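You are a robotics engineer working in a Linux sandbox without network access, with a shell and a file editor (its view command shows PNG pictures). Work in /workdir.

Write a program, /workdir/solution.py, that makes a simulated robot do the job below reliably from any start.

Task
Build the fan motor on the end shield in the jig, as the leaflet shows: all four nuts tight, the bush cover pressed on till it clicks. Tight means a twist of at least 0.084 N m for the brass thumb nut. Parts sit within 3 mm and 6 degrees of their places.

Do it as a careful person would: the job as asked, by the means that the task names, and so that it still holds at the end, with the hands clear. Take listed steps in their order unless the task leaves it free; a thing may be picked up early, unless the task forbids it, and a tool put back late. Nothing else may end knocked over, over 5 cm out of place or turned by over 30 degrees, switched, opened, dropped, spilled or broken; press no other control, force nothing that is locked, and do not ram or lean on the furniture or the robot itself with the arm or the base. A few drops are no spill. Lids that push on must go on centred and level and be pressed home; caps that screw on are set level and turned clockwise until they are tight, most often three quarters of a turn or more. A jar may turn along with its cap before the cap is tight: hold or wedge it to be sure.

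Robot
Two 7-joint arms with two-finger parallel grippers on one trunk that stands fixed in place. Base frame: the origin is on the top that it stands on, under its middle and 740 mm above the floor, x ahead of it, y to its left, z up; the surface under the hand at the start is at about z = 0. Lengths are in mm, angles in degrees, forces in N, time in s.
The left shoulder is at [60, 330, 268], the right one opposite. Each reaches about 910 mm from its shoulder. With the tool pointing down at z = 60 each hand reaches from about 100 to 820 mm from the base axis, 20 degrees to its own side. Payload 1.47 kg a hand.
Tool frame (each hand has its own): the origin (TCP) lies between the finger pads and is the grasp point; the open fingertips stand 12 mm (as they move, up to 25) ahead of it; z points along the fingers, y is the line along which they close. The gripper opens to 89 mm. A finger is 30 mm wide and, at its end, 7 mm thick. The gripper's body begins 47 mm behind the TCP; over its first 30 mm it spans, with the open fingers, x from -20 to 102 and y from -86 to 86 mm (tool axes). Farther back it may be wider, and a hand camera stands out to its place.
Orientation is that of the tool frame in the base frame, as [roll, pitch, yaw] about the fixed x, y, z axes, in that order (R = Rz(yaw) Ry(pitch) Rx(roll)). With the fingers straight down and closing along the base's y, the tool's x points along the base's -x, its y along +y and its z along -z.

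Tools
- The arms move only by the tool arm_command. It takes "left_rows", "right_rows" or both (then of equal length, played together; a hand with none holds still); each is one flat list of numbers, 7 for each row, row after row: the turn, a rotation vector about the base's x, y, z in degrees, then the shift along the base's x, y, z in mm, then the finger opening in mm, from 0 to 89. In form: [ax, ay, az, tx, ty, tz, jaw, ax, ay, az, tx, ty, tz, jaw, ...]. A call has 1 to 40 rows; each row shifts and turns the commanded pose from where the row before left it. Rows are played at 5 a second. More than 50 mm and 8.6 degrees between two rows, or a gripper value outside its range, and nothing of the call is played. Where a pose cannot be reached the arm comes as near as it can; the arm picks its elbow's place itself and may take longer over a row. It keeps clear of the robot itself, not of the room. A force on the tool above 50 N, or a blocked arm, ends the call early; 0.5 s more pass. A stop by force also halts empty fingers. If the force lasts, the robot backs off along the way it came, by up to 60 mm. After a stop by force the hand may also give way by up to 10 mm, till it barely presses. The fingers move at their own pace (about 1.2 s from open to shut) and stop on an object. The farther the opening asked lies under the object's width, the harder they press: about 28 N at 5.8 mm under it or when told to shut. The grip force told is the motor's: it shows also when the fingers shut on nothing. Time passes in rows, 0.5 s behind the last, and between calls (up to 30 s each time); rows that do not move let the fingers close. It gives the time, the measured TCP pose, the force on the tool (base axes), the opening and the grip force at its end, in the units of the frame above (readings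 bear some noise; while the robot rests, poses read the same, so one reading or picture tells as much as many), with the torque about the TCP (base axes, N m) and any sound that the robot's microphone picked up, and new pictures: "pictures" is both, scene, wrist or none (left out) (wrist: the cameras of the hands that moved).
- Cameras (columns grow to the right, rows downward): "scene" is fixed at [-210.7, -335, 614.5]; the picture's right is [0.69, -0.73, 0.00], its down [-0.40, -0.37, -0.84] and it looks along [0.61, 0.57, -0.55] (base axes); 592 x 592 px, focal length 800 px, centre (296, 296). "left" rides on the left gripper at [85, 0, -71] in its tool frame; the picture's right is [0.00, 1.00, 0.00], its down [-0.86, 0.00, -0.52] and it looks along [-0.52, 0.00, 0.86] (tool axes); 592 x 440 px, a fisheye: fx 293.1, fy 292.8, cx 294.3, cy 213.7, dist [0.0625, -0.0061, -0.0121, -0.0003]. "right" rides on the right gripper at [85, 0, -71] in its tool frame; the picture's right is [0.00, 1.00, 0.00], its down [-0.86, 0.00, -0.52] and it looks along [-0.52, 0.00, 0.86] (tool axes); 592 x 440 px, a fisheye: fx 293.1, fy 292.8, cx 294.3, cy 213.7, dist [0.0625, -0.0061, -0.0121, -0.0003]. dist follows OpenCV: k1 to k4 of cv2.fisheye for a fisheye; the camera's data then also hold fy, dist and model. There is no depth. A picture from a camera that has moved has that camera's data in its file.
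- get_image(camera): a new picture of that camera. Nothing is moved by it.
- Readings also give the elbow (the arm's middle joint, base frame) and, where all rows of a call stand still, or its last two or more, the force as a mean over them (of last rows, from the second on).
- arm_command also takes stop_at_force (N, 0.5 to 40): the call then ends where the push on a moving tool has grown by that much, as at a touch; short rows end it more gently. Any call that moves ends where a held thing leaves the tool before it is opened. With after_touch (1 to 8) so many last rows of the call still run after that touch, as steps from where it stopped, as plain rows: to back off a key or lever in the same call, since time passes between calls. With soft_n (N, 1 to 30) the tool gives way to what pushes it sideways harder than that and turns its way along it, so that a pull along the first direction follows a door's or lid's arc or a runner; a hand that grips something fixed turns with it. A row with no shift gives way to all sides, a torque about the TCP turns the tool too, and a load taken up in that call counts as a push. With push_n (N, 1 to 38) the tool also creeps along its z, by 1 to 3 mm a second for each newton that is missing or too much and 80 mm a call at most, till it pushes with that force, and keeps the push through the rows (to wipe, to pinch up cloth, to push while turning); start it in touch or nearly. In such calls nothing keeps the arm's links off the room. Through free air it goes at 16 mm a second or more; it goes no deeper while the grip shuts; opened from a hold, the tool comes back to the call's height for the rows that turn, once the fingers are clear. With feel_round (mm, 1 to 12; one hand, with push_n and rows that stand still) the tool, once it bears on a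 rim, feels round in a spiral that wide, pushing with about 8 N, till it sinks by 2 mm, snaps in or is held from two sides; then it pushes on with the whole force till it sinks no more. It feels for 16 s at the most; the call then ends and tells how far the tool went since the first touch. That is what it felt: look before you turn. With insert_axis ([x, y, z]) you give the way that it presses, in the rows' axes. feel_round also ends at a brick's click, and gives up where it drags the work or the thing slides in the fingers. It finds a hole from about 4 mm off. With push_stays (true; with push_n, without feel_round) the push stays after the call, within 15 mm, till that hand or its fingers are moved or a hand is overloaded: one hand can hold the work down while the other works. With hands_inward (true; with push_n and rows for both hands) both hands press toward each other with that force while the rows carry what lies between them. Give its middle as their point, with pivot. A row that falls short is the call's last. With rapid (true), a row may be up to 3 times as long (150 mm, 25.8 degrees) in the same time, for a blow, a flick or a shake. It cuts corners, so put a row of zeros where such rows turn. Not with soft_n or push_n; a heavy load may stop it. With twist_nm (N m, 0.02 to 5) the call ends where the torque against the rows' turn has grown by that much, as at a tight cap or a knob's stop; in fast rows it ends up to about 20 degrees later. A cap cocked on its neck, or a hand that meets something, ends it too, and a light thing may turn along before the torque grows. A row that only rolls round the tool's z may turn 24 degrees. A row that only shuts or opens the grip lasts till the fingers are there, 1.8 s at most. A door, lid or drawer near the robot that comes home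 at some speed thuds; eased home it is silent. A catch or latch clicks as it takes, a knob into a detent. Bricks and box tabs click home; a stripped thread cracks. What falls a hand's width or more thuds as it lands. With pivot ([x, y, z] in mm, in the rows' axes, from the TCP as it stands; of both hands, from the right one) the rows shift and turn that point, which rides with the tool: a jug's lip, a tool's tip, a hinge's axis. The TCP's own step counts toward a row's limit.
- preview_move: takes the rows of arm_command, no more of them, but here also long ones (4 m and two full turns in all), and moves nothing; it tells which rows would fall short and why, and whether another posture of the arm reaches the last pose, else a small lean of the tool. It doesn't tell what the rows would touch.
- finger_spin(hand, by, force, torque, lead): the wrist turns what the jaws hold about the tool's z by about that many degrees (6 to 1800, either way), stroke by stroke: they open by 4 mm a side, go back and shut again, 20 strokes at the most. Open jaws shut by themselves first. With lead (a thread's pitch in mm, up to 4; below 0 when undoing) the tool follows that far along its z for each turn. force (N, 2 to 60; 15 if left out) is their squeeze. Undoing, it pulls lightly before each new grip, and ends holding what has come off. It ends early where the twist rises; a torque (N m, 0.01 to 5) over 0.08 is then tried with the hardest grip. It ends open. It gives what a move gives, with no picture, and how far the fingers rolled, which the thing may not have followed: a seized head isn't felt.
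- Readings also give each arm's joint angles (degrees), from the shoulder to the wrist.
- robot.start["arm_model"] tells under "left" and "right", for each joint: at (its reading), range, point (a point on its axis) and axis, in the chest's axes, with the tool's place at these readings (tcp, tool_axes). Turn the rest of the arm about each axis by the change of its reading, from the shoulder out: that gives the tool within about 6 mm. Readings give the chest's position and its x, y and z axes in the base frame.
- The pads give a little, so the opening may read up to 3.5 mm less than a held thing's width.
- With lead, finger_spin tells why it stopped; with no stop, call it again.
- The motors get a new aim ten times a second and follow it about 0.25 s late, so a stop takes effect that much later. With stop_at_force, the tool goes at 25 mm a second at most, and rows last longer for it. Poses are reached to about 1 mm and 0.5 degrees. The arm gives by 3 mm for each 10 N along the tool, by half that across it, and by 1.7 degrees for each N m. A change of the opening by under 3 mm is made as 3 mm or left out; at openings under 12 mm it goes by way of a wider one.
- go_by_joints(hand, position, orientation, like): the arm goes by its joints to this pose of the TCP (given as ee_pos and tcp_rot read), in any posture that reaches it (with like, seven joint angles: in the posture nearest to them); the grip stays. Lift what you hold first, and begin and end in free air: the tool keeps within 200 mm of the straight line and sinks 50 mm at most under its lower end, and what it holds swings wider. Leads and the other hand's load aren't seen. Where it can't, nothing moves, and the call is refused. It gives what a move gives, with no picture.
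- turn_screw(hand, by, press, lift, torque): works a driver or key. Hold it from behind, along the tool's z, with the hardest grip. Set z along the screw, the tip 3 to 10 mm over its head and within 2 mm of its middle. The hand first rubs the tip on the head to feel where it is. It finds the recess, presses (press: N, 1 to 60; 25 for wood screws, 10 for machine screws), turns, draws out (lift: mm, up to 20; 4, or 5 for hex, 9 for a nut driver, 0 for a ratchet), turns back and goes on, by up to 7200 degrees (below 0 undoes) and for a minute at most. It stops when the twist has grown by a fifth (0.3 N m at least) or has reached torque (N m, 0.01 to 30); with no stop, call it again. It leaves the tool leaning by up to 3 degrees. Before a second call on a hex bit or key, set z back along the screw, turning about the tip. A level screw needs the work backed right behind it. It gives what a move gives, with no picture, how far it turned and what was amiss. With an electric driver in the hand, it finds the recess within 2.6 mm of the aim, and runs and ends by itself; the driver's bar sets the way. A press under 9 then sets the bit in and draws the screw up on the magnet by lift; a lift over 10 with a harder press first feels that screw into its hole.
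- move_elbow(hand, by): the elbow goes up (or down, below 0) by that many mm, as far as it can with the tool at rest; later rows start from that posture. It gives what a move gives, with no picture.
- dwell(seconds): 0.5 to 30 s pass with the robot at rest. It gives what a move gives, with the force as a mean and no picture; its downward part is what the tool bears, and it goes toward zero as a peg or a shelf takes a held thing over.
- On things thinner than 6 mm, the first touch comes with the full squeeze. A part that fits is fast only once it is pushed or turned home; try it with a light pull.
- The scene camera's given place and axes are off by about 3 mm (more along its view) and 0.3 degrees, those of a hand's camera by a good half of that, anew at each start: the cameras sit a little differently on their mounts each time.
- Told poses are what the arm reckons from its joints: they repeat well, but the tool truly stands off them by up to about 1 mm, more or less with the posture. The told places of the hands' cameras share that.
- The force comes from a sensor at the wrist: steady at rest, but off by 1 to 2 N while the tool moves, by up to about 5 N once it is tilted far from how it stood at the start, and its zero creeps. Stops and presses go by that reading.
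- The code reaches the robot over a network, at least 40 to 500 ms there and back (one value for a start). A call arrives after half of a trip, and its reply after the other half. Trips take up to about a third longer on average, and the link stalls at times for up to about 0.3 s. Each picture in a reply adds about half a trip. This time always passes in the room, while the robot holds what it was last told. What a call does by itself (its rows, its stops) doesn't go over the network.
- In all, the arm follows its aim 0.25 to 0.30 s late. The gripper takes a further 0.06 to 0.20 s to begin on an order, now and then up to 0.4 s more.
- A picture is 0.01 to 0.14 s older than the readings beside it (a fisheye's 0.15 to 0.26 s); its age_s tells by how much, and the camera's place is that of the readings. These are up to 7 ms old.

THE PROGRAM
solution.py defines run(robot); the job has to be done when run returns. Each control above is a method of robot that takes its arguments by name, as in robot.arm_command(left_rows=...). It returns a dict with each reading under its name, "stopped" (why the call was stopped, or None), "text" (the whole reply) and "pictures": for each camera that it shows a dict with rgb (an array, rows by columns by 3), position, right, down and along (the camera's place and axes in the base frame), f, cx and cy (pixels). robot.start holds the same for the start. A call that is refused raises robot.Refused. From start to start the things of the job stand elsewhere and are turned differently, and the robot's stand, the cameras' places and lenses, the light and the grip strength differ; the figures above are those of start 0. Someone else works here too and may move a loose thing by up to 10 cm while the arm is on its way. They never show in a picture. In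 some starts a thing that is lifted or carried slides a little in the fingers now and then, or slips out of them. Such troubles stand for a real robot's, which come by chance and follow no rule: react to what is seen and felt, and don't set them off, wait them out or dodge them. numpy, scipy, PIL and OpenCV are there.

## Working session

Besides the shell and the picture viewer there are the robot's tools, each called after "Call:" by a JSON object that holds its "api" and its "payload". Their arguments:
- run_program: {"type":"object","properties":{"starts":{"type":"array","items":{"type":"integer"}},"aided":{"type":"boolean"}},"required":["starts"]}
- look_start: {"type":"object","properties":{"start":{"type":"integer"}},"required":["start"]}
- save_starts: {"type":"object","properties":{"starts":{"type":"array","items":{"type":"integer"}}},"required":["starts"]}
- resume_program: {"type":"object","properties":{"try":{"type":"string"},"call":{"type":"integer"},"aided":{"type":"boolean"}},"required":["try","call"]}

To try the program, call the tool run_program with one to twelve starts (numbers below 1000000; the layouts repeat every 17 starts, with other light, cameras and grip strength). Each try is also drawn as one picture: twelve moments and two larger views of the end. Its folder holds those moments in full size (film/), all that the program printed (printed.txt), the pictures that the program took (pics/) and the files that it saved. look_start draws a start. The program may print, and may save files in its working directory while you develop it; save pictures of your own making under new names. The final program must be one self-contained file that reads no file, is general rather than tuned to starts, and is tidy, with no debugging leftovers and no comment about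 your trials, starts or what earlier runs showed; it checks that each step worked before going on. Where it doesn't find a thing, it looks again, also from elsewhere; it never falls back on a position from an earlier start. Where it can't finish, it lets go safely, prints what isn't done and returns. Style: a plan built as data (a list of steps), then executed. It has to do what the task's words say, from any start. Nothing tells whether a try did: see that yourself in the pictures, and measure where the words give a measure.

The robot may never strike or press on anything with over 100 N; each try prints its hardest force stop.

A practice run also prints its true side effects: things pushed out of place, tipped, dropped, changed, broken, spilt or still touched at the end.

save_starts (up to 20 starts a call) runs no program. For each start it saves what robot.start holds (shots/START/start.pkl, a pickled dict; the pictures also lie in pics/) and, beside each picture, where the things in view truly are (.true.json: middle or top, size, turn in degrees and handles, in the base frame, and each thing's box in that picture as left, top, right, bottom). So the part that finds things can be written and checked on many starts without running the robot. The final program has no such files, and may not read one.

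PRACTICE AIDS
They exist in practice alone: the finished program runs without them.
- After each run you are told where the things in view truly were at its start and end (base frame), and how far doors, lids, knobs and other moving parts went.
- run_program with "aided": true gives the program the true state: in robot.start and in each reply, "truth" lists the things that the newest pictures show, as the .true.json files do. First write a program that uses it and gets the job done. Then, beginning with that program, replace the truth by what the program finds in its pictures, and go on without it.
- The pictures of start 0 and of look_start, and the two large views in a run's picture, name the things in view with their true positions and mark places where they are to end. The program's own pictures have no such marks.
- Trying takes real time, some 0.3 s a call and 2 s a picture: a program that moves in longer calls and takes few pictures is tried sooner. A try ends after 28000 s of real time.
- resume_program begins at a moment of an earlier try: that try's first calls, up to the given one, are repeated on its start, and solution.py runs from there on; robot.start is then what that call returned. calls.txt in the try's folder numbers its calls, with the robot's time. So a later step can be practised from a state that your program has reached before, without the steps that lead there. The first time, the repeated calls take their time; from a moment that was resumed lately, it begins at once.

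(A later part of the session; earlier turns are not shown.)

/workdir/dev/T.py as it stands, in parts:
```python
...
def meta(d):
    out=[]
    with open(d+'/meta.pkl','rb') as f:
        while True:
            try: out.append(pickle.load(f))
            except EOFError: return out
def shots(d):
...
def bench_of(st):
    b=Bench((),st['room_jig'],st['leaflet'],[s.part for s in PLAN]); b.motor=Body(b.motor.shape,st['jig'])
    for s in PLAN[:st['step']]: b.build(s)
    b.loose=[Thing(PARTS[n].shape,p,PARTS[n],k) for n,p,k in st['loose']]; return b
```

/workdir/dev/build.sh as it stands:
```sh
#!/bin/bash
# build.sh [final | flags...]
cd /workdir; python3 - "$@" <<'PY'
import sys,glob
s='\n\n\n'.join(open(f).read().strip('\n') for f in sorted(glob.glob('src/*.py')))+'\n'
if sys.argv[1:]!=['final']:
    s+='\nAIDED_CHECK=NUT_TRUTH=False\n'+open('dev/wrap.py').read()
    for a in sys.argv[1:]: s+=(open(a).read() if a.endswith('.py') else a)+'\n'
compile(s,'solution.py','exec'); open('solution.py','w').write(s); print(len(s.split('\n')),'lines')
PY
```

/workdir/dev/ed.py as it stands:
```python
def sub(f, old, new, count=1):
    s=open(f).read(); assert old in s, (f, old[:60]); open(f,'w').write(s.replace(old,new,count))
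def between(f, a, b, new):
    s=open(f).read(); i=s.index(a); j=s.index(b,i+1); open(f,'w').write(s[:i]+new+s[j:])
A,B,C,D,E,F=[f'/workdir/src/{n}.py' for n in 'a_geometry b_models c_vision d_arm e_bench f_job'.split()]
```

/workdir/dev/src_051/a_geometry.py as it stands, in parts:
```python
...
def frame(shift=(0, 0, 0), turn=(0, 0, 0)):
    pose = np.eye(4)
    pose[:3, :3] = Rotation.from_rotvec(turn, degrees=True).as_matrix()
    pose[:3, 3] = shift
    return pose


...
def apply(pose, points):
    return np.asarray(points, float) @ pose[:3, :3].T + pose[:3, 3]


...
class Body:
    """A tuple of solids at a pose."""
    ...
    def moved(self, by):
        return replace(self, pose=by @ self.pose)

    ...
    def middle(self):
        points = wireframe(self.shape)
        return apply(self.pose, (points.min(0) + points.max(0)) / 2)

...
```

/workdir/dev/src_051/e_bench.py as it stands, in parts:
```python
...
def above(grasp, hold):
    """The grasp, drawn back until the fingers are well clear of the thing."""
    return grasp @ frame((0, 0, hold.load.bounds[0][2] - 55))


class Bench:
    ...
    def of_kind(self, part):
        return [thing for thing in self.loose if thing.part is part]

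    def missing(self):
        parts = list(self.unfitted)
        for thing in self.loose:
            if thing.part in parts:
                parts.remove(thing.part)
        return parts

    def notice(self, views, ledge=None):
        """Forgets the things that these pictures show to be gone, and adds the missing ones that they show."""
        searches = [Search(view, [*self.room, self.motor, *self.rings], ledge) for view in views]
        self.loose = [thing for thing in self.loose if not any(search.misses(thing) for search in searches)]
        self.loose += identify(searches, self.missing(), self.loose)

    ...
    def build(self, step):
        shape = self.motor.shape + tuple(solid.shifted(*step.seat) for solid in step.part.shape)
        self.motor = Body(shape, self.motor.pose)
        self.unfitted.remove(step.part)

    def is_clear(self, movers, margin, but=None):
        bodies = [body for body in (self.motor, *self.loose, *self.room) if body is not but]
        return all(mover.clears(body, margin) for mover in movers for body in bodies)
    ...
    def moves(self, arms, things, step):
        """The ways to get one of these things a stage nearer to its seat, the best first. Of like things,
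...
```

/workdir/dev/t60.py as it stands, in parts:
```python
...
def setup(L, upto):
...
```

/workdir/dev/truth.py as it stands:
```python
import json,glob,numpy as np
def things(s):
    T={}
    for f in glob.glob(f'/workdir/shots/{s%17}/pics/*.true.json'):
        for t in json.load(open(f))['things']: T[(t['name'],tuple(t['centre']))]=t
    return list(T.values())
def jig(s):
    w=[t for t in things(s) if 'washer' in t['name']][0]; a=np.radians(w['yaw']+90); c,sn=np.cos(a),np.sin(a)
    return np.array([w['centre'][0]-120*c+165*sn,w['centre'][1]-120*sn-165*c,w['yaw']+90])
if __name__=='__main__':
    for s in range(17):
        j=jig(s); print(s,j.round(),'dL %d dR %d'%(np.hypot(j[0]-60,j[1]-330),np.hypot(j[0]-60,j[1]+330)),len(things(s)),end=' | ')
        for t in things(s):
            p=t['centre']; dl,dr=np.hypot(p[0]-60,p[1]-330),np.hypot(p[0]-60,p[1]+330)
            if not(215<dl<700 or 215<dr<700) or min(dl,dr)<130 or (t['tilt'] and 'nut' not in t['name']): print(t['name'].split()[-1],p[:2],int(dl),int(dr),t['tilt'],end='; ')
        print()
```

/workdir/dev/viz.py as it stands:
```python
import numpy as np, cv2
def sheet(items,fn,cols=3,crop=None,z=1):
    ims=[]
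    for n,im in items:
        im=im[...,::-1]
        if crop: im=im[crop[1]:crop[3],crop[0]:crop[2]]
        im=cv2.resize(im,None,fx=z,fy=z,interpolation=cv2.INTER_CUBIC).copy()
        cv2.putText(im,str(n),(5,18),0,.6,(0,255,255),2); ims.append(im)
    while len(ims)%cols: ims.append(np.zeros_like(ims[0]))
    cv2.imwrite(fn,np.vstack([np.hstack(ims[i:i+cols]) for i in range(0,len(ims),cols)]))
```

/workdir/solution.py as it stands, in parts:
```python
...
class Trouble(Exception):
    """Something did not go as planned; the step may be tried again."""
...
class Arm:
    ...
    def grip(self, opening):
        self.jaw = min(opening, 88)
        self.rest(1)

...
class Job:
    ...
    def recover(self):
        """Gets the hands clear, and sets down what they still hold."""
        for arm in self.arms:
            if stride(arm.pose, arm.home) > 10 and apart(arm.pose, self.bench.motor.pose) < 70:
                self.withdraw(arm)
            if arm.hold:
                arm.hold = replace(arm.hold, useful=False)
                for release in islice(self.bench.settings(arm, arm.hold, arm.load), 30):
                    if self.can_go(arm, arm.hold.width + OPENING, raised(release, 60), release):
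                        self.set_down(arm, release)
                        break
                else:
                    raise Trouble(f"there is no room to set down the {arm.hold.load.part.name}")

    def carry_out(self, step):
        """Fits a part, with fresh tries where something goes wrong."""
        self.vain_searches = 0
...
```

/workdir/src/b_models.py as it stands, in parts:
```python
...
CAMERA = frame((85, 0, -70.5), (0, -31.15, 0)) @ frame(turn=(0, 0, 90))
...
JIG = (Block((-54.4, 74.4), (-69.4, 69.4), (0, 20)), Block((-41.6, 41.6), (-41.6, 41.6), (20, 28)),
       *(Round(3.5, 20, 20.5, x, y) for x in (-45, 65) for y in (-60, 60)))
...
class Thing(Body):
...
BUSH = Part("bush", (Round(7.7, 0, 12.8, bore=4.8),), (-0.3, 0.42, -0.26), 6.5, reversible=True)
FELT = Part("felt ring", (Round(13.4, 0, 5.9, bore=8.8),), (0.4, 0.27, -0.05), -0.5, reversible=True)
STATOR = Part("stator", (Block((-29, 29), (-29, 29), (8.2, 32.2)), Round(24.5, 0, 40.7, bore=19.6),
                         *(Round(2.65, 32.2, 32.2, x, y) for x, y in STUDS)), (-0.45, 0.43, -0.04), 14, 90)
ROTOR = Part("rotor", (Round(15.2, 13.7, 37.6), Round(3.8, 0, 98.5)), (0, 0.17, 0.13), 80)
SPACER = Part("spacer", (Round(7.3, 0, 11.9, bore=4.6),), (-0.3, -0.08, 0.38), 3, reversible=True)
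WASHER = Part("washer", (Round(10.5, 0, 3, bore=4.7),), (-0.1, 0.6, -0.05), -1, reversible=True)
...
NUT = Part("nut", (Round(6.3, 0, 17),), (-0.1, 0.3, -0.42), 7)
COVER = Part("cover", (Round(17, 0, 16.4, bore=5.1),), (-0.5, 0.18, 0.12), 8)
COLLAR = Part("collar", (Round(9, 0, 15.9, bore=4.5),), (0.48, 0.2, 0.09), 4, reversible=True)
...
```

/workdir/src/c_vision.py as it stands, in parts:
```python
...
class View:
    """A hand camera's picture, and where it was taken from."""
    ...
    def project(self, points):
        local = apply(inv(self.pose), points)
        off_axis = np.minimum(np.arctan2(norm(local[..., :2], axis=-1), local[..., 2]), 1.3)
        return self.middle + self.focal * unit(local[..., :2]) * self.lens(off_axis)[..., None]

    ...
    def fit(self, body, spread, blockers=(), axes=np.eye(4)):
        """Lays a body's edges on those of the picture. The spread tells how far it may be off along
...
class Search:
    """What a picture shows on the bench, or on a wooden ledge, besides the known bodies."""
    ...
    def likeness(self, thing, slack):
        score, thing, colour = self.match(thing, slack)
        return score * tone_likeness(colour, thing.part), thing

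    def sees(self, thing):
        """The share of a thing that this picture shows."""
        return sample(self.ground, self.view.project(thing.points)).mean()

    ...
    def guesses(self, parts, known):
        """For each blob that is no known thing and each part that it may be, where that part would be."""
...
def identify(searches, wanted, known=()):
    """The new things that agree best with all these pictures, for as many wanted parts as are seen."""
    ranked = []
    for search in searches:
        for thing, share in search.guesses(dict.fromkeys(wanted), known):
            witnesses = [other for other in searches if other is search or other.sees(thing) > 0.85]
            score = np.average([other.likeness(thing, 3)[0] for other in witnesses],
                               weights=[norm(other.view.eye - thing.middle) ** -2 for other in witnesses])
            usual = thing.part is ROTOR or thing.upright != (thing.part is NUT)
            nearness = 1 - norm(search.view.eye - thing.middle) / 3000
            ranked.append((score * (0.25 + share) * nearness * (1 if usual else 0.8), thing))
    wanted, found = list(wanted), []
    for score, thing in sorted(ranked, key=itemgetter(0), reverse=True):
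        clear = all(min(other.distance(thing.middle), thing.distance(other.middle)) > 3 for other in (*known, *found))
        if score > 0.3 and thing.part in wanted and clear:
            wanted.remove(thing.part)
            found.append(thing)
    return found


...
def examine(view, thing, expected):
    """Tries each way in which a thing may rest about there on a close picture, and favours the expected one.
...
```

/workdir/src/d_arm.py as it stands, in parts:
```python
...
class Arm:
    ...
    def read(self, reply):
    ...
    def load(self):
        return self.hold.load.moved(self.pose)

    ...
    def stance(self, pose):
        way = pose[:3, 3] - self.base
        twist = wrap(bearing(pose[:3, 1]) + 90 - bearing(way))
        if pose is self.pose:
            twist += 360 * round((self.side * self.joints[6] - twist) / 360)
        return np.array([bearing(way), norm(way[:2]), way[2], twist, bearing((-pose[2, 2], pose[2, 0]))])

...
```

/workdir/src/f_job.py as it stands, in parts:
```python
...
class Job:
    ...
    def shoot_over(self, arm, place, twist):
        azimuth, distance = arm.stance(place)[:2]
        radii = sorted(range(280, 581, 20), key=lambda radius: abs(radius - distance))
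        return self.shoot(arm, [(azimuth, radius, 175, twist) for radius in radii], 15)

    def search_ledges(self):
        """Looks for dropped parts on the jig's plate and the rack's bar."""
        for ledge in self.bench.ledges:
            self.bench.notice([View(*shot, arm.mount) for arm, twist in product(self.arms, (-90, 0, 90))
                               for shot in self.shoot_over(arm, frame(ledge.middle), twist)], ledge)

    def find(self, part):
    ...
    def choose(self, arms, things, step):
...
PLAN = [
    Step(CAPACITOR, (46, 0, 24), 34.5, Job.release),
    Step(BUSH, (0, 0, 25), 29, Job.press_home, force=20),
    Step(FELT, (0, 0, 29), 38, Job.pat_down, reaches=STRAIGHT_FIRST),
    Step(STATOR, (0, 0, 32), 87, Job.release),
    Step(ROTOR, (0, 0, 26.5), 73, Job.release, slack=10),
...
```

```bash
cd /workdir/runs/052_start735; grep -v '^  \. ' log.txt | cut -c1-260; grep -n -A14 TAKE log.txt | cut -c1-170 | head -60; grep -c . /tmp/f0.txt /tmp/f1.txt; grep -B1 'NO WAY' /tmp/f0.txt /tmp/f1.txt | cut -c1-120; pgrep -f t69
```

```text
CAL left [-1.7  0.1  0.3]
CAL right [-3.   0.3  2.7]
SURVEY jig [326.7 188.4   0. ] -45.1 missing ['nut']
LOOSE felt ring@[606.2 297.6  22.9] ax[0.0, 0.0, 1.0] yaw-45 cover@[415.3 115.2   8.2] ax[0.0, 0.0, 1.0] yaw0 collar@[241.  -53.3   7.9] ax[0.0, 0.0, 1.0] yaw-0 bush@[272.1  -4.1   6.4] ax[0.0, 0.0, 1.0] yaw-0 nut@[217.2 114.8   6.3] ax[0.75, 0.66, 0.0] yaw41
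LEDGE
 INSPECT nut@[217.2 114.8   6.3] ax[0.75, 0.66, 0.0] yaw41 -> nut@[218.6 113.8   6.3] ax[0.73, 0.68, 0.0] yaw43 score 0.81 TRUE [219.0, 114.0, 7.0] yaw 133.0 tilt 90 z [0.0, 13.0]
 TAKE l use nut@[218.6 113.8   6.3] ax[0.73, 0.68, 0.0] yaw43 [-56. 270.  27. -81.  -0.] > [ 15. 394.  28. -61.  68.]
 OPEN_END 0.79 true True
 INSPECT nut@[218.6 113.8   6.3] ax[0.73, 0.68, 0.0] yaw43 -> nut@[218.9 113.9   6.3] ax[0.73, 0.68, 0.0] yaw43 score 0.77 TRUE [219.0, 114.0, 7.0] yaw 133.0 tilt 90 z [0.0, 13.0]
 TAKE l SHIFT nut@[218.9 113.9   6.3] ax[0.73, 0.68, 0.0] yaw43 [-54. 268.  27. -84.   0.] > [-60. 280.  27.  92.   0.]
 INSPECT nut@[201.6  87.2   6.3] ax[-0.85, -0.53, 0.0] yaw164 -> nut@[202.   88.1   6.3] ax[-0.88, -0.48, 0.0] yaw160 score 0.69 TRUE [202.0, 87.0, 7.0] yaw -58.0 tilt 90 z [0.0, 13.0]
 TAKE l use nut@[202.   88.1   6.3] ax[-0.88, -0.48, 0.0] yaw160 [-62. 280.  27. -90.   0.] > [ 15. 394.  28. -61.  68.]
 INSPECT nut@[450.6 424.1   8.5] ax[-0.0, 0.0, 1.0] yaw-46 -> nut@[447.5 426.8   8.5] ax[-0.0, 0.0, 1.0] yaw-46 score 0.88 TRUE [447.0, 427.0, 9.0] yaw 39.0 tilt 0 z [0.0, 17.0]
 TAKE l use nut@[447.5 426.8   8.5] ax[-0.0, 0.0, 1.0] yaw-46 [ 14. 399.  32.   0.   0.] > [-22. 288. 116. -23.   0.]
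HELD
END t 1573 real 1431
87: TAKE l use nut@[218.6 113.8   6.3] ax[0.73, 0.68, 0.0] yaw43 [-56. 270.  27. -81.  -0.] > [ 15. 394.  28. -61.  68.]
88-  . 127 1461s l 1r j25 [210.2 105.2  68. ] F [-0.5  0.5  0.2] w 25.0 0.0 e1/-1
89-  . 128 1464s l 11r j25 stop_at=5 [210.8 105.3  26.6] F [-0.7  0.4  0.4] w 25.0 0.0 e1/-1
90-  . 129 1465s l 2r j25 picture=wrist [210.9 105.2  26.8] F [-0.4  0.4  0.4] w 25.0 0.1 e1/-1
91- OPEN_END 0.79 true True
92-  . 130 1468s l 6r j25 [210.4 106.   67.9] F [-0.6  0.5  0.2] w 25.0 0.1 e1/-1
93-  . 134 1470s l 1r j25 [218.4 113.4  67.5] F [-0.5  0.3  0.3] w 25.0 0.1 e-1/1
94-  . 135 1471s l 2r j25 picture=wrist [218.6 113.9  67.5] F [-0.7  0.2  0.1] w 25.0 0.1 e-1/1
95- INSPECT nut@[218.6 113.8   6.3] ax[0.73, 0.68, 0.0] yaw43 -> nut@[218.9 113.9   6.3] ax[0.73, 0.68, 0.0] yaw43 score 0.77 TRUE [219.0, 114.0, 7.0] yaw 133.0 tilt 90 z
96: TAKE l SHIFT nut@[218.9 113.9   6.3] ax[0.73, 0.68, 0.0] yaw43 [-54. 268.  27. -84.   0.] > [-60. 280.  27.  92.   0.]
97-  . 137 1476s l 11r j25 stop_at=5 [218.8 113.8  27.5] F [-0.3  0.1  0.2] w 25.0 0.1 e-0/0
98-  . 138 1478s l 1r j0 [218.5 114.2  27.1] F [-0.4  0.2  0.2] w 12.9 27.2 e-1/0
99-  . 139 1479s l 3r j0 [218.5 114.2  27.1] F [-0.6  0.4  0.1] w 12.9 28.5 e-1/0
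100-  . 140 1481s l 6r j0 [218.3 113.2  67.7] F [-0.3  0.3  0. ] w 12.9 27.5 e-0/1
101-  . 142 1486s l go_by_joints [201.4  87.5  59.5] F [-0.4  0.4 -0.1] w 12.9 28.5 e5/-7
102-  . 143 1487s l 1r j0 [201.3  87.6  56.6] F [-0.5  0.5 -0.1] w 12.9 28.1 e5/-7
103-  . 144 1489s l 5r j0 stop_at=4 [201.7  87.4  35. ] F [-0.3  0.5  0. ] w 12.9 27.8 e5/-5
104-  . 145 1492s l 16r j0 stop_at=2 [201.7  87.2  26.9] F [-0.6  0.2  0.3] w 12.9 27.5 e5/-4 TOUCH
105-  . 146 1494s l 1r j25 [201.6  87.3  26.8] F [-0.5  0.3  0.1] w 25.0 0.0 e5/-4
106-  . 147 1496s l 6r j25 [201.1  87.9  72. ] F [-0.5  0.3  0.1] w 25.0 0.0 e5/-9
107-  . 150 1501s l go_by_joints [192.4  81.   67.4] F [-0.4  0.3  0.2] w 25.0 0.1 e0/-0
108-  . 151 1502s l 2r j25 picture=wrist [192.5  81.   67.4] F [-0.5  0.3  0.2] w 25.0 0.1 e0/-0
109- INSPECT nut@[201.6  87.2   6.3] ax[-0.85, -0.53, 0.0] yaw164 -> nut@[202.   88.1   6.3] ax[-0.88, -0.48, 0.0] yaw160 score 0.69 TRUE [202.0, 87.0, 7.0] yaw -58.0 til
110: TAKE l use nut@[202.   88.1   6.3] ax[-0.88, -0.48, 0.0] yaw160 [-62. 280.  27. -90.   0.] > [ 15. 394.  28. -61.  68.]
111-  . 153 1506s l 1r j25 [192.8  82.   67.4] F [-0.6  0.2  0. ] w 25.0 0.1 e-0/1
112-  . 154 1509s l 11r j25 stop_at=5 [192.5  82.5  26.7] F [-0.5  0.2  0.4] w 25.0 0.0 e-0/0
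113-  . 155 1510s l 1r j0 [192.5  82.5  26.7] F [-0.4  0.3  0.3] w 12.9 28.1 e-0/0
114-  . 156 1512s l 3r j0 [192.5  82.5  26.7] F [-0.4  0.2  0.3] w 12.9 27.0 e-0/0
115-  . 157 1514s l 6r j0 [192.4  82.6  68.3] F [-0.4  0.3  0.2] w 12.9 27.9 e-0/0
116-  . 159 1516s l 3r j0 [192.   82.9 184.5] F [-0.4  0.3 -0.1] w 12.9 28.0 e-0/0
117-  . 160 1518s l go_by_joints [370.8 197.1 185.4] F [-0.6  0.4  0.1] w 12.9 27.4 e-0/0
118-  . 161 1520s l go_by_joints [440.1 435.4 184.3] F [-0.3  0.1  0. ] w 12.9 28.0 e0/-1
119-  . 162 1521s l go_by_joints [440.4 435.2 184.5] F [-0.8  0.5 -0.2] w 12.9 27.1 e-2/4
120-  . 163 1522s l go_by_joints [439.7 435.2 184.7] F [-0.7  0.4 -0.3] w 12.9 27.7 e-0/3
121-  . 164 1524s l go_by_joints [440.2 435.3 184.8] F [-0.8  0.3 -0.6] w 12.9 28.3 e-1/2
122-  . 165 1525s l go_by_joints [440.1 435.5 184.2] F [-0.7  0.4 -0.7] w 12.9 27.7 e-7/-0
123-  . 166 1527s l 4r j0 [440.1 435.3  58.1] F [-0.8  0.5 -0.4] w 12.9 27.7 e-7/-23
124-  . 167 1528s l 5r j0 stop_at=4 [440.3 434.7  36.2] F [-0.6  0.7 -0.6] w 12.9 27.7 e-6/-26
--
135: TAKE l use nut@[447.5 426.8   8.5] ax[-0.0, 0.0, 1.0] yaw-46 [ 14. 399.  32.   0.   0.] > [-22. 288. 116. -23.   0.]
136-  . 181 1550s l 1r j25 [447.6 426.6  72.1] F [-0.3  0.2  0.1] w 25.0 0.1 e2/1
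137-  . 182 1553s l 11r j25 stop_at=5 [447.4 426.5  31.9] F [-0.4  0.2  0.3] w 25.0 0.1 e2/1
138-  . 183 1554s l 1r j0 [447.5 426.4  32. ] F [-0.5  0.3  0.3] w 12.9 28.5 e2/1
139-  . 184 1556s l 3r j0 [447.4 426.4  32. ] F [-0.4  0.4  0.3] w 12.9 28.3 e2/1
140-  . 185 1558s l 6r j0 [447.5 426.3  72.9] F [-0.4  0.4  0. ] w 12.9 27.4 e2/0
141-HELD
142-  . 187 1559s l 1r j0 [447.9 426.6  63.1] F [-0.6  0.3  0. ] w 12.9 28.2 e2/0
143-  . 188 1561s l 5r j0 stop_at=4 [448.1 426.5  40.2] F [-0.6  0.3  0. ] w 12.9 28.5 e2/1
144-  . 189 1565s l 16r j0 stop_at=2 [448.5 426.3  31.9] F [-0.8  0.3  0.3] w 12.9 27.9 e2/1 TOUCH
145-  . 190 1566s l 1r j25 [448.5 426.3  31.8] F [-0.5  0.4  0.1] w 24.2 0.1 e2/1
146-  . 191 1568s l 6r j25 [448.2 426.2  76.9] F [-0.4  0.4 -0.1] w 24.2 0.1 e2/0
147-  . 193 1570s l go_by_joints [368.  502.7 164.7] F [-0.5  0.5  0.1] w 24.2 0.0 e-1/2
148-  . 194 1571s l go_by_joints [278.1 545.2 252.3] F [-0.5  0.3  0.1] w 24.2 0.1 e-1/2
149-  . 195 1573s l go_by_joints [189.7 555.  339.9] F [-0.4  0.4  0.1] w 24.2 0.0 e-1/7
/tmp/f0.txt:18
/tmp/f1.txt:16
```

```bash
cd /workdir/dev; sed -n 60,90p T.py; cat > t70.py <<'E'
import os,sys; os.environ['LIB']='1'
exec(open('/workdir/dev/t60.py').read())
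for L in (4,3,1):
  job,b,J=setup(L,11)
  b.loose.remove(b.of_kind(NUT)[0])
  for p in ((16.6,35.6),(0,-35.6),(-35.6,5)):
    t=Thing(NUT.shape,J@frame((*p,28)),NUT,floor=28); b.loose.append(t); t0=time.time()
    ms=list(islice(b.moves(job.arms,[t],PLAN[11]),1))
    print(L,p,[(m.arm.name,m.arm.stance(m.grasp).round(),(inv(J)@m.grasp)[:3,3].round(),m.hold.load.middle.round()) for _,m in ms],'%.0fs'%(time.time()-t0),flush=True); b.loose.remove(t)
E
timeout 100 python3 t70.py &
cat > t71.py <<'E'
exec(open('/workdir/dev/T.py').read())
M=[m for m in meta('/workdir/runs/052_start735') if m.get('tag')=='ledge' or m.get('tag')=='survey']
print(len(M), [k for k in M[0]])
E
python3 t71.py; wait
```

```text
import hashlib
PARTS={p.name:p for p in NAMES.values()}
def meta(d):
    out=[]
    with open(d+'/meta.pkl','rb') as f:
        while True:
            try: out.append(pickle.load(f))
            except EOFError: return out
def shots(d):
    ims={}
    for f in glob.glob(d+'/pics/*.png'):
        im=np.ascontiguousarray(cv2.imread(f)[...,::-1]); ims[hashlib.md5(im.tobytes()).hexdigest()]=im
    out=[]
    for m in meta(d):
        if m['kind']=='shot' and m['md5'] in ims:
            m['cam']['rgb']=ims[m['md5']]; m['view']=View(m['cam'],m['tool'],m['w'],m['mount']); out.append(m)
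    return out
def bench_of(st):
    b=Bench((),st['room_jig'],st['leaflet'],[s.part for s in PLAN]); b.motor=Body(b.motor.shape,st['jig'])
    for s in PLAN[:st['step']]: b.build(s)
    b.loose=[Thing(PARTS[n].shape,p,PARTS[n],k) for n,p,k in st['loose']]; return b
19 ['kind', 'n', 'tag', 'md5', 'cam', 'tool', 'w', 'mount', 'hand', 'truth', 'state', 'load']
4 (16.6, 35.6) [('left', array([-21., 336.,  60.,  66.,   0.]), array([17., 46., 60.]), array([-11.,  -0.,  23.]))] 4s
4 (0, -35.6) [('left', array([-37., 294.,  60., -98.,   0.]), array([  0., -46.,  60.]), array([-10.,  -0.,  23.]))] 4s
4 (-35.6, 5) [('right', array([ 67., 604.,  59.,  68.,  -5.]), array([-48.,   5.,  59.]), array([-10.,  -0.,  23.]))] 4s
3 (16.6, 35.6) [('left', array([-19., 218.,  60., 109.,   0.]), array([17., 46., 60.]), array([-11.,   0.,  23.]))] 3s
3 (0, -35.6) [('left', array([-40., 250.,  60., -50.,   0.]), array([  0., -46.,  60.]), array([-10.,   0.,  23.]))] 3s
3 (-35.6, 5) [('right', array([ 75., 567.,  59., 105.,  -5.]), array([-48.,   5.,  59.]), array([-10.,   0.,  23.]))] 2s
1 (16.6, 35.6) [('right', array([ 62., 441.,  60.,  28.,   0.]), array([17., 46., 60.]), array([-10.,   0.,  23.]))] 4s
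1 (0, -35.6) [('left', array([-62., 409.,  60., -28.,   0.]), array([  0., -46.,  60.]), array([-10.,   0.,  23.]))] 4s
1 (-35.6, 5) [('right', array([ 68., 377.,  59., 112.,  -5.]), array([-48.,   5.,  59.]), array([-10.,   0.,  23.]))] 4s
```

```bash
cd /workdir/dev; cat > t71.py <<'E'
exec(open('/workdir/dev/T.py').read())
S=[m for m in shots('/workdir/runs/052_start735') if m['tag']=='ledge'][:6]
st=S[0]['state']; b=bench_of(st); J=b.motor.pose
nut=Thing(NUT.shape,frame((364,200,28)),NUT,floor=28)
ledge=Body(JIG[1:2],J); ims=[]
for m in S:
    v=m['view']; s=Search(v,[*b.room,b.motor,*b.rings],ledge)
    c=v.project(nut.middle).astype(int); x0,y0=max(c[0]-45,0),max(c[1]-45,0)
    a=np.clip(v.rgb,0,255).astype(np.uint8); o=a.copy(); o[...,2][s.ground>0]=200; o[s.things>0]=(255,255,255)
    ims+=[(m['n'],a[y0:y0+90,x0:x0+90]),('',o[y0:y0+90,x0:x0+90])]
    f,sh=v.fit(nut,(1,1,0,0,0,0),[v.hand,b.motor]); print(m['n'],v.eye.round(),'sees %.2f'%s.sees(nut),'like %.2f'%s.likeness(nut,3)[0],'share %.2f'%sh,f.middle)
sheet([(n,cv2.resize(i,(90,90))) for n,i in ims],'/tmp/a.png',4,z=4)
b.notice([m['view'] for m in S],ledge); print([(t.part.name,t.middle,t.floor) for t in b.loose])
E
time python3 t71.py
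```

```text
51 [302. 104. 245.] sees 0.00 like 0.00 share 0.00 [364.  200.   36.5]
55 [415. 138. 245.] sees 0.57 like 0.28 share 0.67 [363.14 199.52  36.5 ]
59 [381. 251. 245.] sees 0.65 like 0.37 share 0.57 [363.69 200.29  36.5 ]
68 [406. 143. 243.] sees 0.55 like 0.31 share 0.72 [362.52 199.87  36.5 ]
71 [373. 254. 243.] sees 0.64 like 0.43 share 0.37 [364.56 199.73  36.5 ]
74 [262. 220. 243.] sees 0.00 like 0.00 share 0.00 [364.  200.   36.5]
[('felt ring', array([606.16, 297.59,  22.95]), 0), ('cover', array([415.3 , 115.18,   8.2 ]), 0), ('collar', array([240.97, -53.28,   7.95]), 0), ('bush', array([272.11,  -4.07,   6.4 ]), 0), ('nut', array([217.17, 114.82,   6.3 ]), 0), ('nut', array([365.02, 199.83,  34.3 ]), np.float64(28.0))]
real	0m10.920s
user	0m13.849s
sys	0m0.144s
```

View /tmp/a.png

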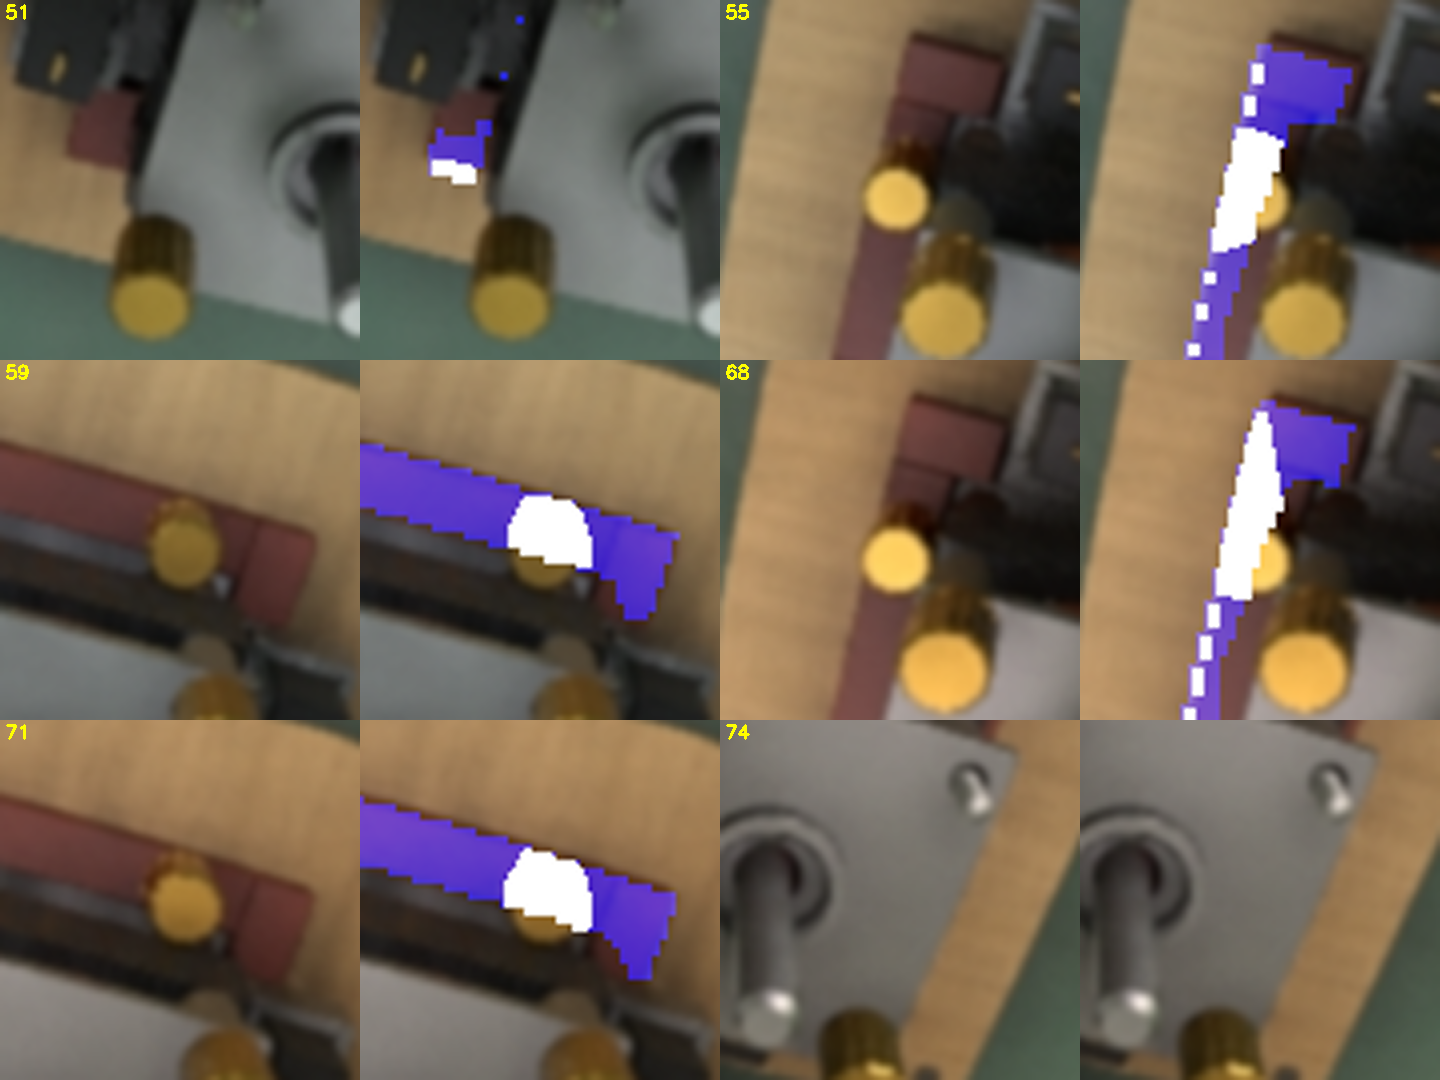

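```bash
cd /workdir/dev; python3 - <<'E'
exec(open('/workdir/dev/ed.py').read())
sub(E,"""        self.unfitted.remove(step.part)
""","""        self.unfitted.remove(step.part)
        if step.part is STATOR:     # it leaves only the rim of the jig's nest to land on
            self.ledges.append(Body(JIG[1:2], self.motor.pose))
""")
sub(F,'''        """Looks for dropped parts on the jig's plate and the rack's bar."""
        for ledge in self.bench.ledges:
            self.bench.notice([View(*shot, arm.mount) for arm, twist in product(self.arms, (-90, 0, 90))
                               for shot in self.shoot_over(arm, frame(ledge.middle), twist)], ledge)
''','''        """Looks for dropped parts on the jig and the rack."""
        for ledge in self.bench.ledges:
            if self.bench.missing():
                self.bench.notice([View(*shot, arm.mount) for arm, twist in product(self.arms, (-90, 0, 90))
                                   for shot in self.shoot_over(arm, frame(ledge.middle), twist)], ledge)
''')
E
ls -l --time-style=full-iso ../runs/052_start735 ../runs/052_start735/pics | awk '{print $7,$9}' | grep -v json | cut -c1-8,19- | tr '\n' ' '; echo; uptime
cat > t72.py <<'E'
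exec(open('/workdir/dev/T.py').read())
S=[m for m in shots('/workdir/runs/052_start735') if m['tag']=='ledge'][:6]
b=bench_of(S[0]['state']); J=b.motor.pose; ledge=b.ledges[-1]
ss=[Search(m['view'],[*b.room,b.motor,*b.rings],ledge) for m in S]
real=[Thing(NUT.shape,frame((364,200,28)),NUT,floor=28)]
for p in (NUT,BUSH,FELT,COLLAR,COVER,SPACER,WASHER): print(p.name,[(apply(inv(J),t.middle).round(),t.upright) for t in identify(ss,[p],real)])
b.notice([m['view'] for m in S],ledge); t=b.loose[-1]; print(t.part.name,t.middle,t.pose[:3,2])
for m in S[1:5]:
    s,sc=examine(m['view'],t,t); print(m['n'],s.middle,s.upright,round(sc,2))
import os; os.environ['LIB']='1'; t0=t
exec(open('/workdir/dev/t60.py').read())
job,b2,J2=setup(4,11); b2.loose.remove(b2.of_kind(NUT)[0]); t=t0.moved(J2@inv(J)); b2.loose.append(t)
_,m=job.choose(job.arms,[t],PLAN[11]); print(m.arm.name,m.arm.stance(m.grasp).round(),(inv(J2)@m.grasp)[:3,3].round(),'cam',apply(inv(J2)@above(m.grasp,m.hold),CAMERA[:3,3]).round(),m.hold.width)
E
time timeout 120 python3 t72.py
```

```text
    00:00:00 calls.txt 01:06:13 film 00:00:00 film.png 01:05:46 log.txt 01:05:26 meta.pkl 01:05:26 pics 01:05:35 printed.txt 00:41:54 solution.py       00:00:00 634_left.png 00:00:00 640_left.png 00:00:00 644_left.png 00:00:00 648_left.png 00:00:00 658_right.png 00:00:00 662_right.png 00:00:00 666_right.png 00:00:00 677_left.png 00:00:00 681_left.png 00:00:00 685_left.png 00:00:00 694_right.png 00:00:00 697_right.png 00:00:00 700_right.png 00:00:00 711_left.png 00:00:00 716_left.png 00:00:00 720_left.png 00:00:00 731_right.png 00:00:00 735_right.png 00:00:00 739_right.png 00:00:00 752_left.png 00:00:00 756_left.png 00:00:00 763_left.png 00:00:00 779_left.png 00:00:00 807_left.png 
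 01:43:22 up 10:35,  0 users,  load average: 0.52, 0.21, 0.08
nut []
bush []
felt ring []
collar []
cover []
spacer []
washer []
nut [365.02 199.83  34.3 ] [ 0.55 -0.83  0.  ]
55 [365.2  199.66  34.3 ] False 0.46
59 [363.67 200.34  36.5 ] True 0.49
68 [363.9  200.92  36.5 ] True 0.63
71 [365.02 201.67  36.5 ] True 0.52Traceback (most recent call last):
  File "/workdir/dev/t72.py", line 13, in <module>
    _,m=job.choose(job.arms,[t],PLAN[11]); print(m.arm.name,m.arm.stance(m.grasp).round(),(inv(J2)@m.grasp)[:3,3].round(),'cam',apply(inv(J2)@above(m.grasp,m.hold),CAMERA[:3,3]).round(),m.hold.width)
        ~~~~~~~~~~^^^^^^^^^^^^^^^^^^^^^^^
  File "/workdir/src/f_job.py", line 141, in choose
    raise Trouble(f"the {step.part.name} is out of reach")
Trouble: the nut is out of reach

real	0m14.644s
user	0m18.729s
sys	0m0.156s
```

```bash
cd /workdir/dev; python3 - <<'E'
exec(open('/workdir/dev/ed.py').read())
sub(C,"""            usual = thing.part is ROTOR or thing.upright != (thing.part is NUT)
""","""            usual = thing.floor or thing.part is ROTOR or thing.upright != (thing.part is NUT)
""")
E
cat > t73.py <<'E'
exec(open('/workdir/dev/T.py').read())
S=[m for m in shots('/workdir/runs/052_start735') if m['tag']=='ledge'][:6]
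b=bench_of(S[0]['state']); J=b.motor.pose; ledge=b.ledges[-1]
ss=[Search(m['view'],[*b.room,b.motor,*b.rings],ledge) for m in S]
for s in ss:
    for t,sh in s.guesses([NUT],[]): print(s.view.eye.round(),apply(inv(J),t.middle),t.upright,'share %.2f like %.2f'%(sh,s.likeness(t,3)[0]))
t=identify(ss,[NUT])[0]; print(apply(inv(J),t.middle),t.upright)
import os; os.environ['LIB']='1'; t0=t
exec(open('/workdir/dev/t60.py').read())
job,b2,J2=setup(4,11); b2.loose.remove(b2.of_kind(NUT)[0]); t=t0.moved(J2@inv(J)); b2.loose.append(t)
_,m=job.choose(job.arms,[t],PLAN[11]); print(m.arm.name,m.arm.stance(m.grasp).round(),(inv(J2)@m.grasp)[:3,3].round(),'cam',apply(inv(J2)@above(m.grasp,m.hold),CAMERA[:3,3]).round(),m.hold.width)
E
time timeout 120 python3 t73.py
```

```text
[415. 138. 245.] [24.72 34.5  36.5 ] True share 0.34 like 0.27
[415. 138. 245.] [19.26 36.55 34.3 ] False share 0.28 like 0.42
[415. 138. 245.] [18.05 35.59 36.5 ] True share 0.46 like 0.31
[415. 138. 245.] [12.88 34.91 34.3 ] False share 0.31 like 0.50
[415. 138. 245.] [17.92 35.6  36.5 ] True share 0.49 like 0.31
[415. 138. 245.] [ 9.11 37.04 34.3 ] False share 0.35 like 0.31
[381. 251. 245.] [17.65 34.63 36.5 ] True share 0.58 like 0.35
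[381. 251. 245.] [19.02 32.91 34.3 ] False share 0.39 like 0.32
[406. 143. 243.] [18.93 35.14 34.3 ] False share 0.49 like 0.43
[406. 143. 243.] [17.41 35.18 36.5 ] True share 0.67 like 0.29
[406. 143. 243.] [18.98 35.2  34.3 ] False share 0.53 like 0.43
[373. 254. 243.] [17.68 36.5  36.5 ] True share 0.58 like 0.44
[373. 254. 243.] [16.25 38.1  34.3 ] False share 0.36 like 0.36
[17.68 36.5  36.5 ] True
left [-21. 337.  60.  66.   0.] [18. 47. 60.] cam [ 18. 132. 170.] 12.600000000000001
real	0m8.771s
user	0m10.643s
sys	0m0.136s
```

```bash
cd /workdir; diff -r src dev/src_051; awk 'length>120' src/*.py
```

```text
diff -r src/b_models.py dev/src_051/b_models.py
6d5
< LENS = Block((72, 102), (-17, 17), (-78, -64))
29c28
<             Round(50, -290, -165), LENS)
---
>             Round(50, -290, -165))
diff -r src/c_vision.py dev/src_051/c_vision.py
43c43
<         self.hand = Body(tuple(solid for solid in hand_shape(round(width)) if solid is not LENS), tool)
---
>         self.hand = Body(hand_shape(round(width)), tool)
257c257
<             usual = thing.floor or thing.part is ROTOR or thing.upright != (thing.part is NUT)
---
>             usual = thing.part is ROTOR or thing.upright != (thing.part is NUT)
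diff -r src/e_bench.py dev/src_051/e_bench.py
76,77d75
<         if step.part is STATOR:     # it leaves only the rim of the jig's nest to land on
<             self.ledges.append(Body(JIG[1:2], self.motor.pose))
diff -r src/f_job.py dev/src_051/f_job.py
68c68
<         """Looks for dropped parts on the jig and the rack."""
---
>         """Looks for dropped parts on the jig's plate and the rack's bar."""
70,72c70,71
<             if self.bench.missing():
<                 self.bench.notice([View(*shot, arm.mount) for arm, twist in product(self.arms, (-90, 0, 90))
<                                    for shot in self.shoot_over(arm, frame(ledge.middle), twist)], ledge)
---
>             self.bench.notice([View(*shot, arm.mount) for arm, twist in product(self.arms, (-90, 0, 90))
>                                for shot in self.shoot_over(arm, frame(ledge.middle), twist)], ledge)
124d122
<         """Goes to a pose with the fingers at the narrower of their two openings."""
126c124
<         if opening and opening < arm.jaw - 1:
---
>         if opening and abs(opening - arm.jaw) > 1:
129,130d126
<         if opening and opening > arm.jaw + 1:
<             arm.grip(opening)
173c169
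<         a thing that the fingers do not get down to."""
---
>         a thing to be shifted that the fingers do not get down to."""
179c175,176
<                 arm.barred.append(move.grasp)
---
>                 if not hold.useful:
>                     arm.barred.append(move.grasp)
```

```bash
cd /workdir/dev; python3 - <<'E'
exec(open('/workdir/dev/ed.py').read())
sub(F,"""                    raise Trouble(f"there is no room to set down the {arm.hold.load.part.name}")
""","""                    raise Trouble(f"there is no room to set down the {arm.hold.load.part.name}")
            elif arm.width < 10:
                arm.grip(18)
""")
E
cd ..; dev/build.sh final; awk 'length>120' solution.py; cp solution.py dev/solution_053.py; cp -r src dev/src_053; cd dev; (timeout 60 python3 dry.py 6 | cut -c1-200 & timeout 60 python3 dry.py 4 | cut -c1-200; wait); grep -n "open(\|pickle\|truth\|TODO" ../solution.py
```

```text
1711 lines
L6 homes 45 -59 | nut r SHIFT [80, 525, 29, -115, -10]>[54, 452, 29, 0, -10] | nut r SHIFT [4, 106, 31, -40, -30]>[6, 289, 31, 0, -30] | bush l SHIFT [-154, 114, 31, 35, -30]>[76, 280, 31, -88, -30] |
L4 homes 59 14 | rotor l use [2, 373, 31, -137, -20]>[16, 392, 31, -62, 70] | front l SHIFT [-83, 153, 28, 82, -30]>[-66, 297, 31, 0, -30] | nut l SHIFT [-28, 201, 31, 96, -30]>[-52, 290, 31, 2, -30] 
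```

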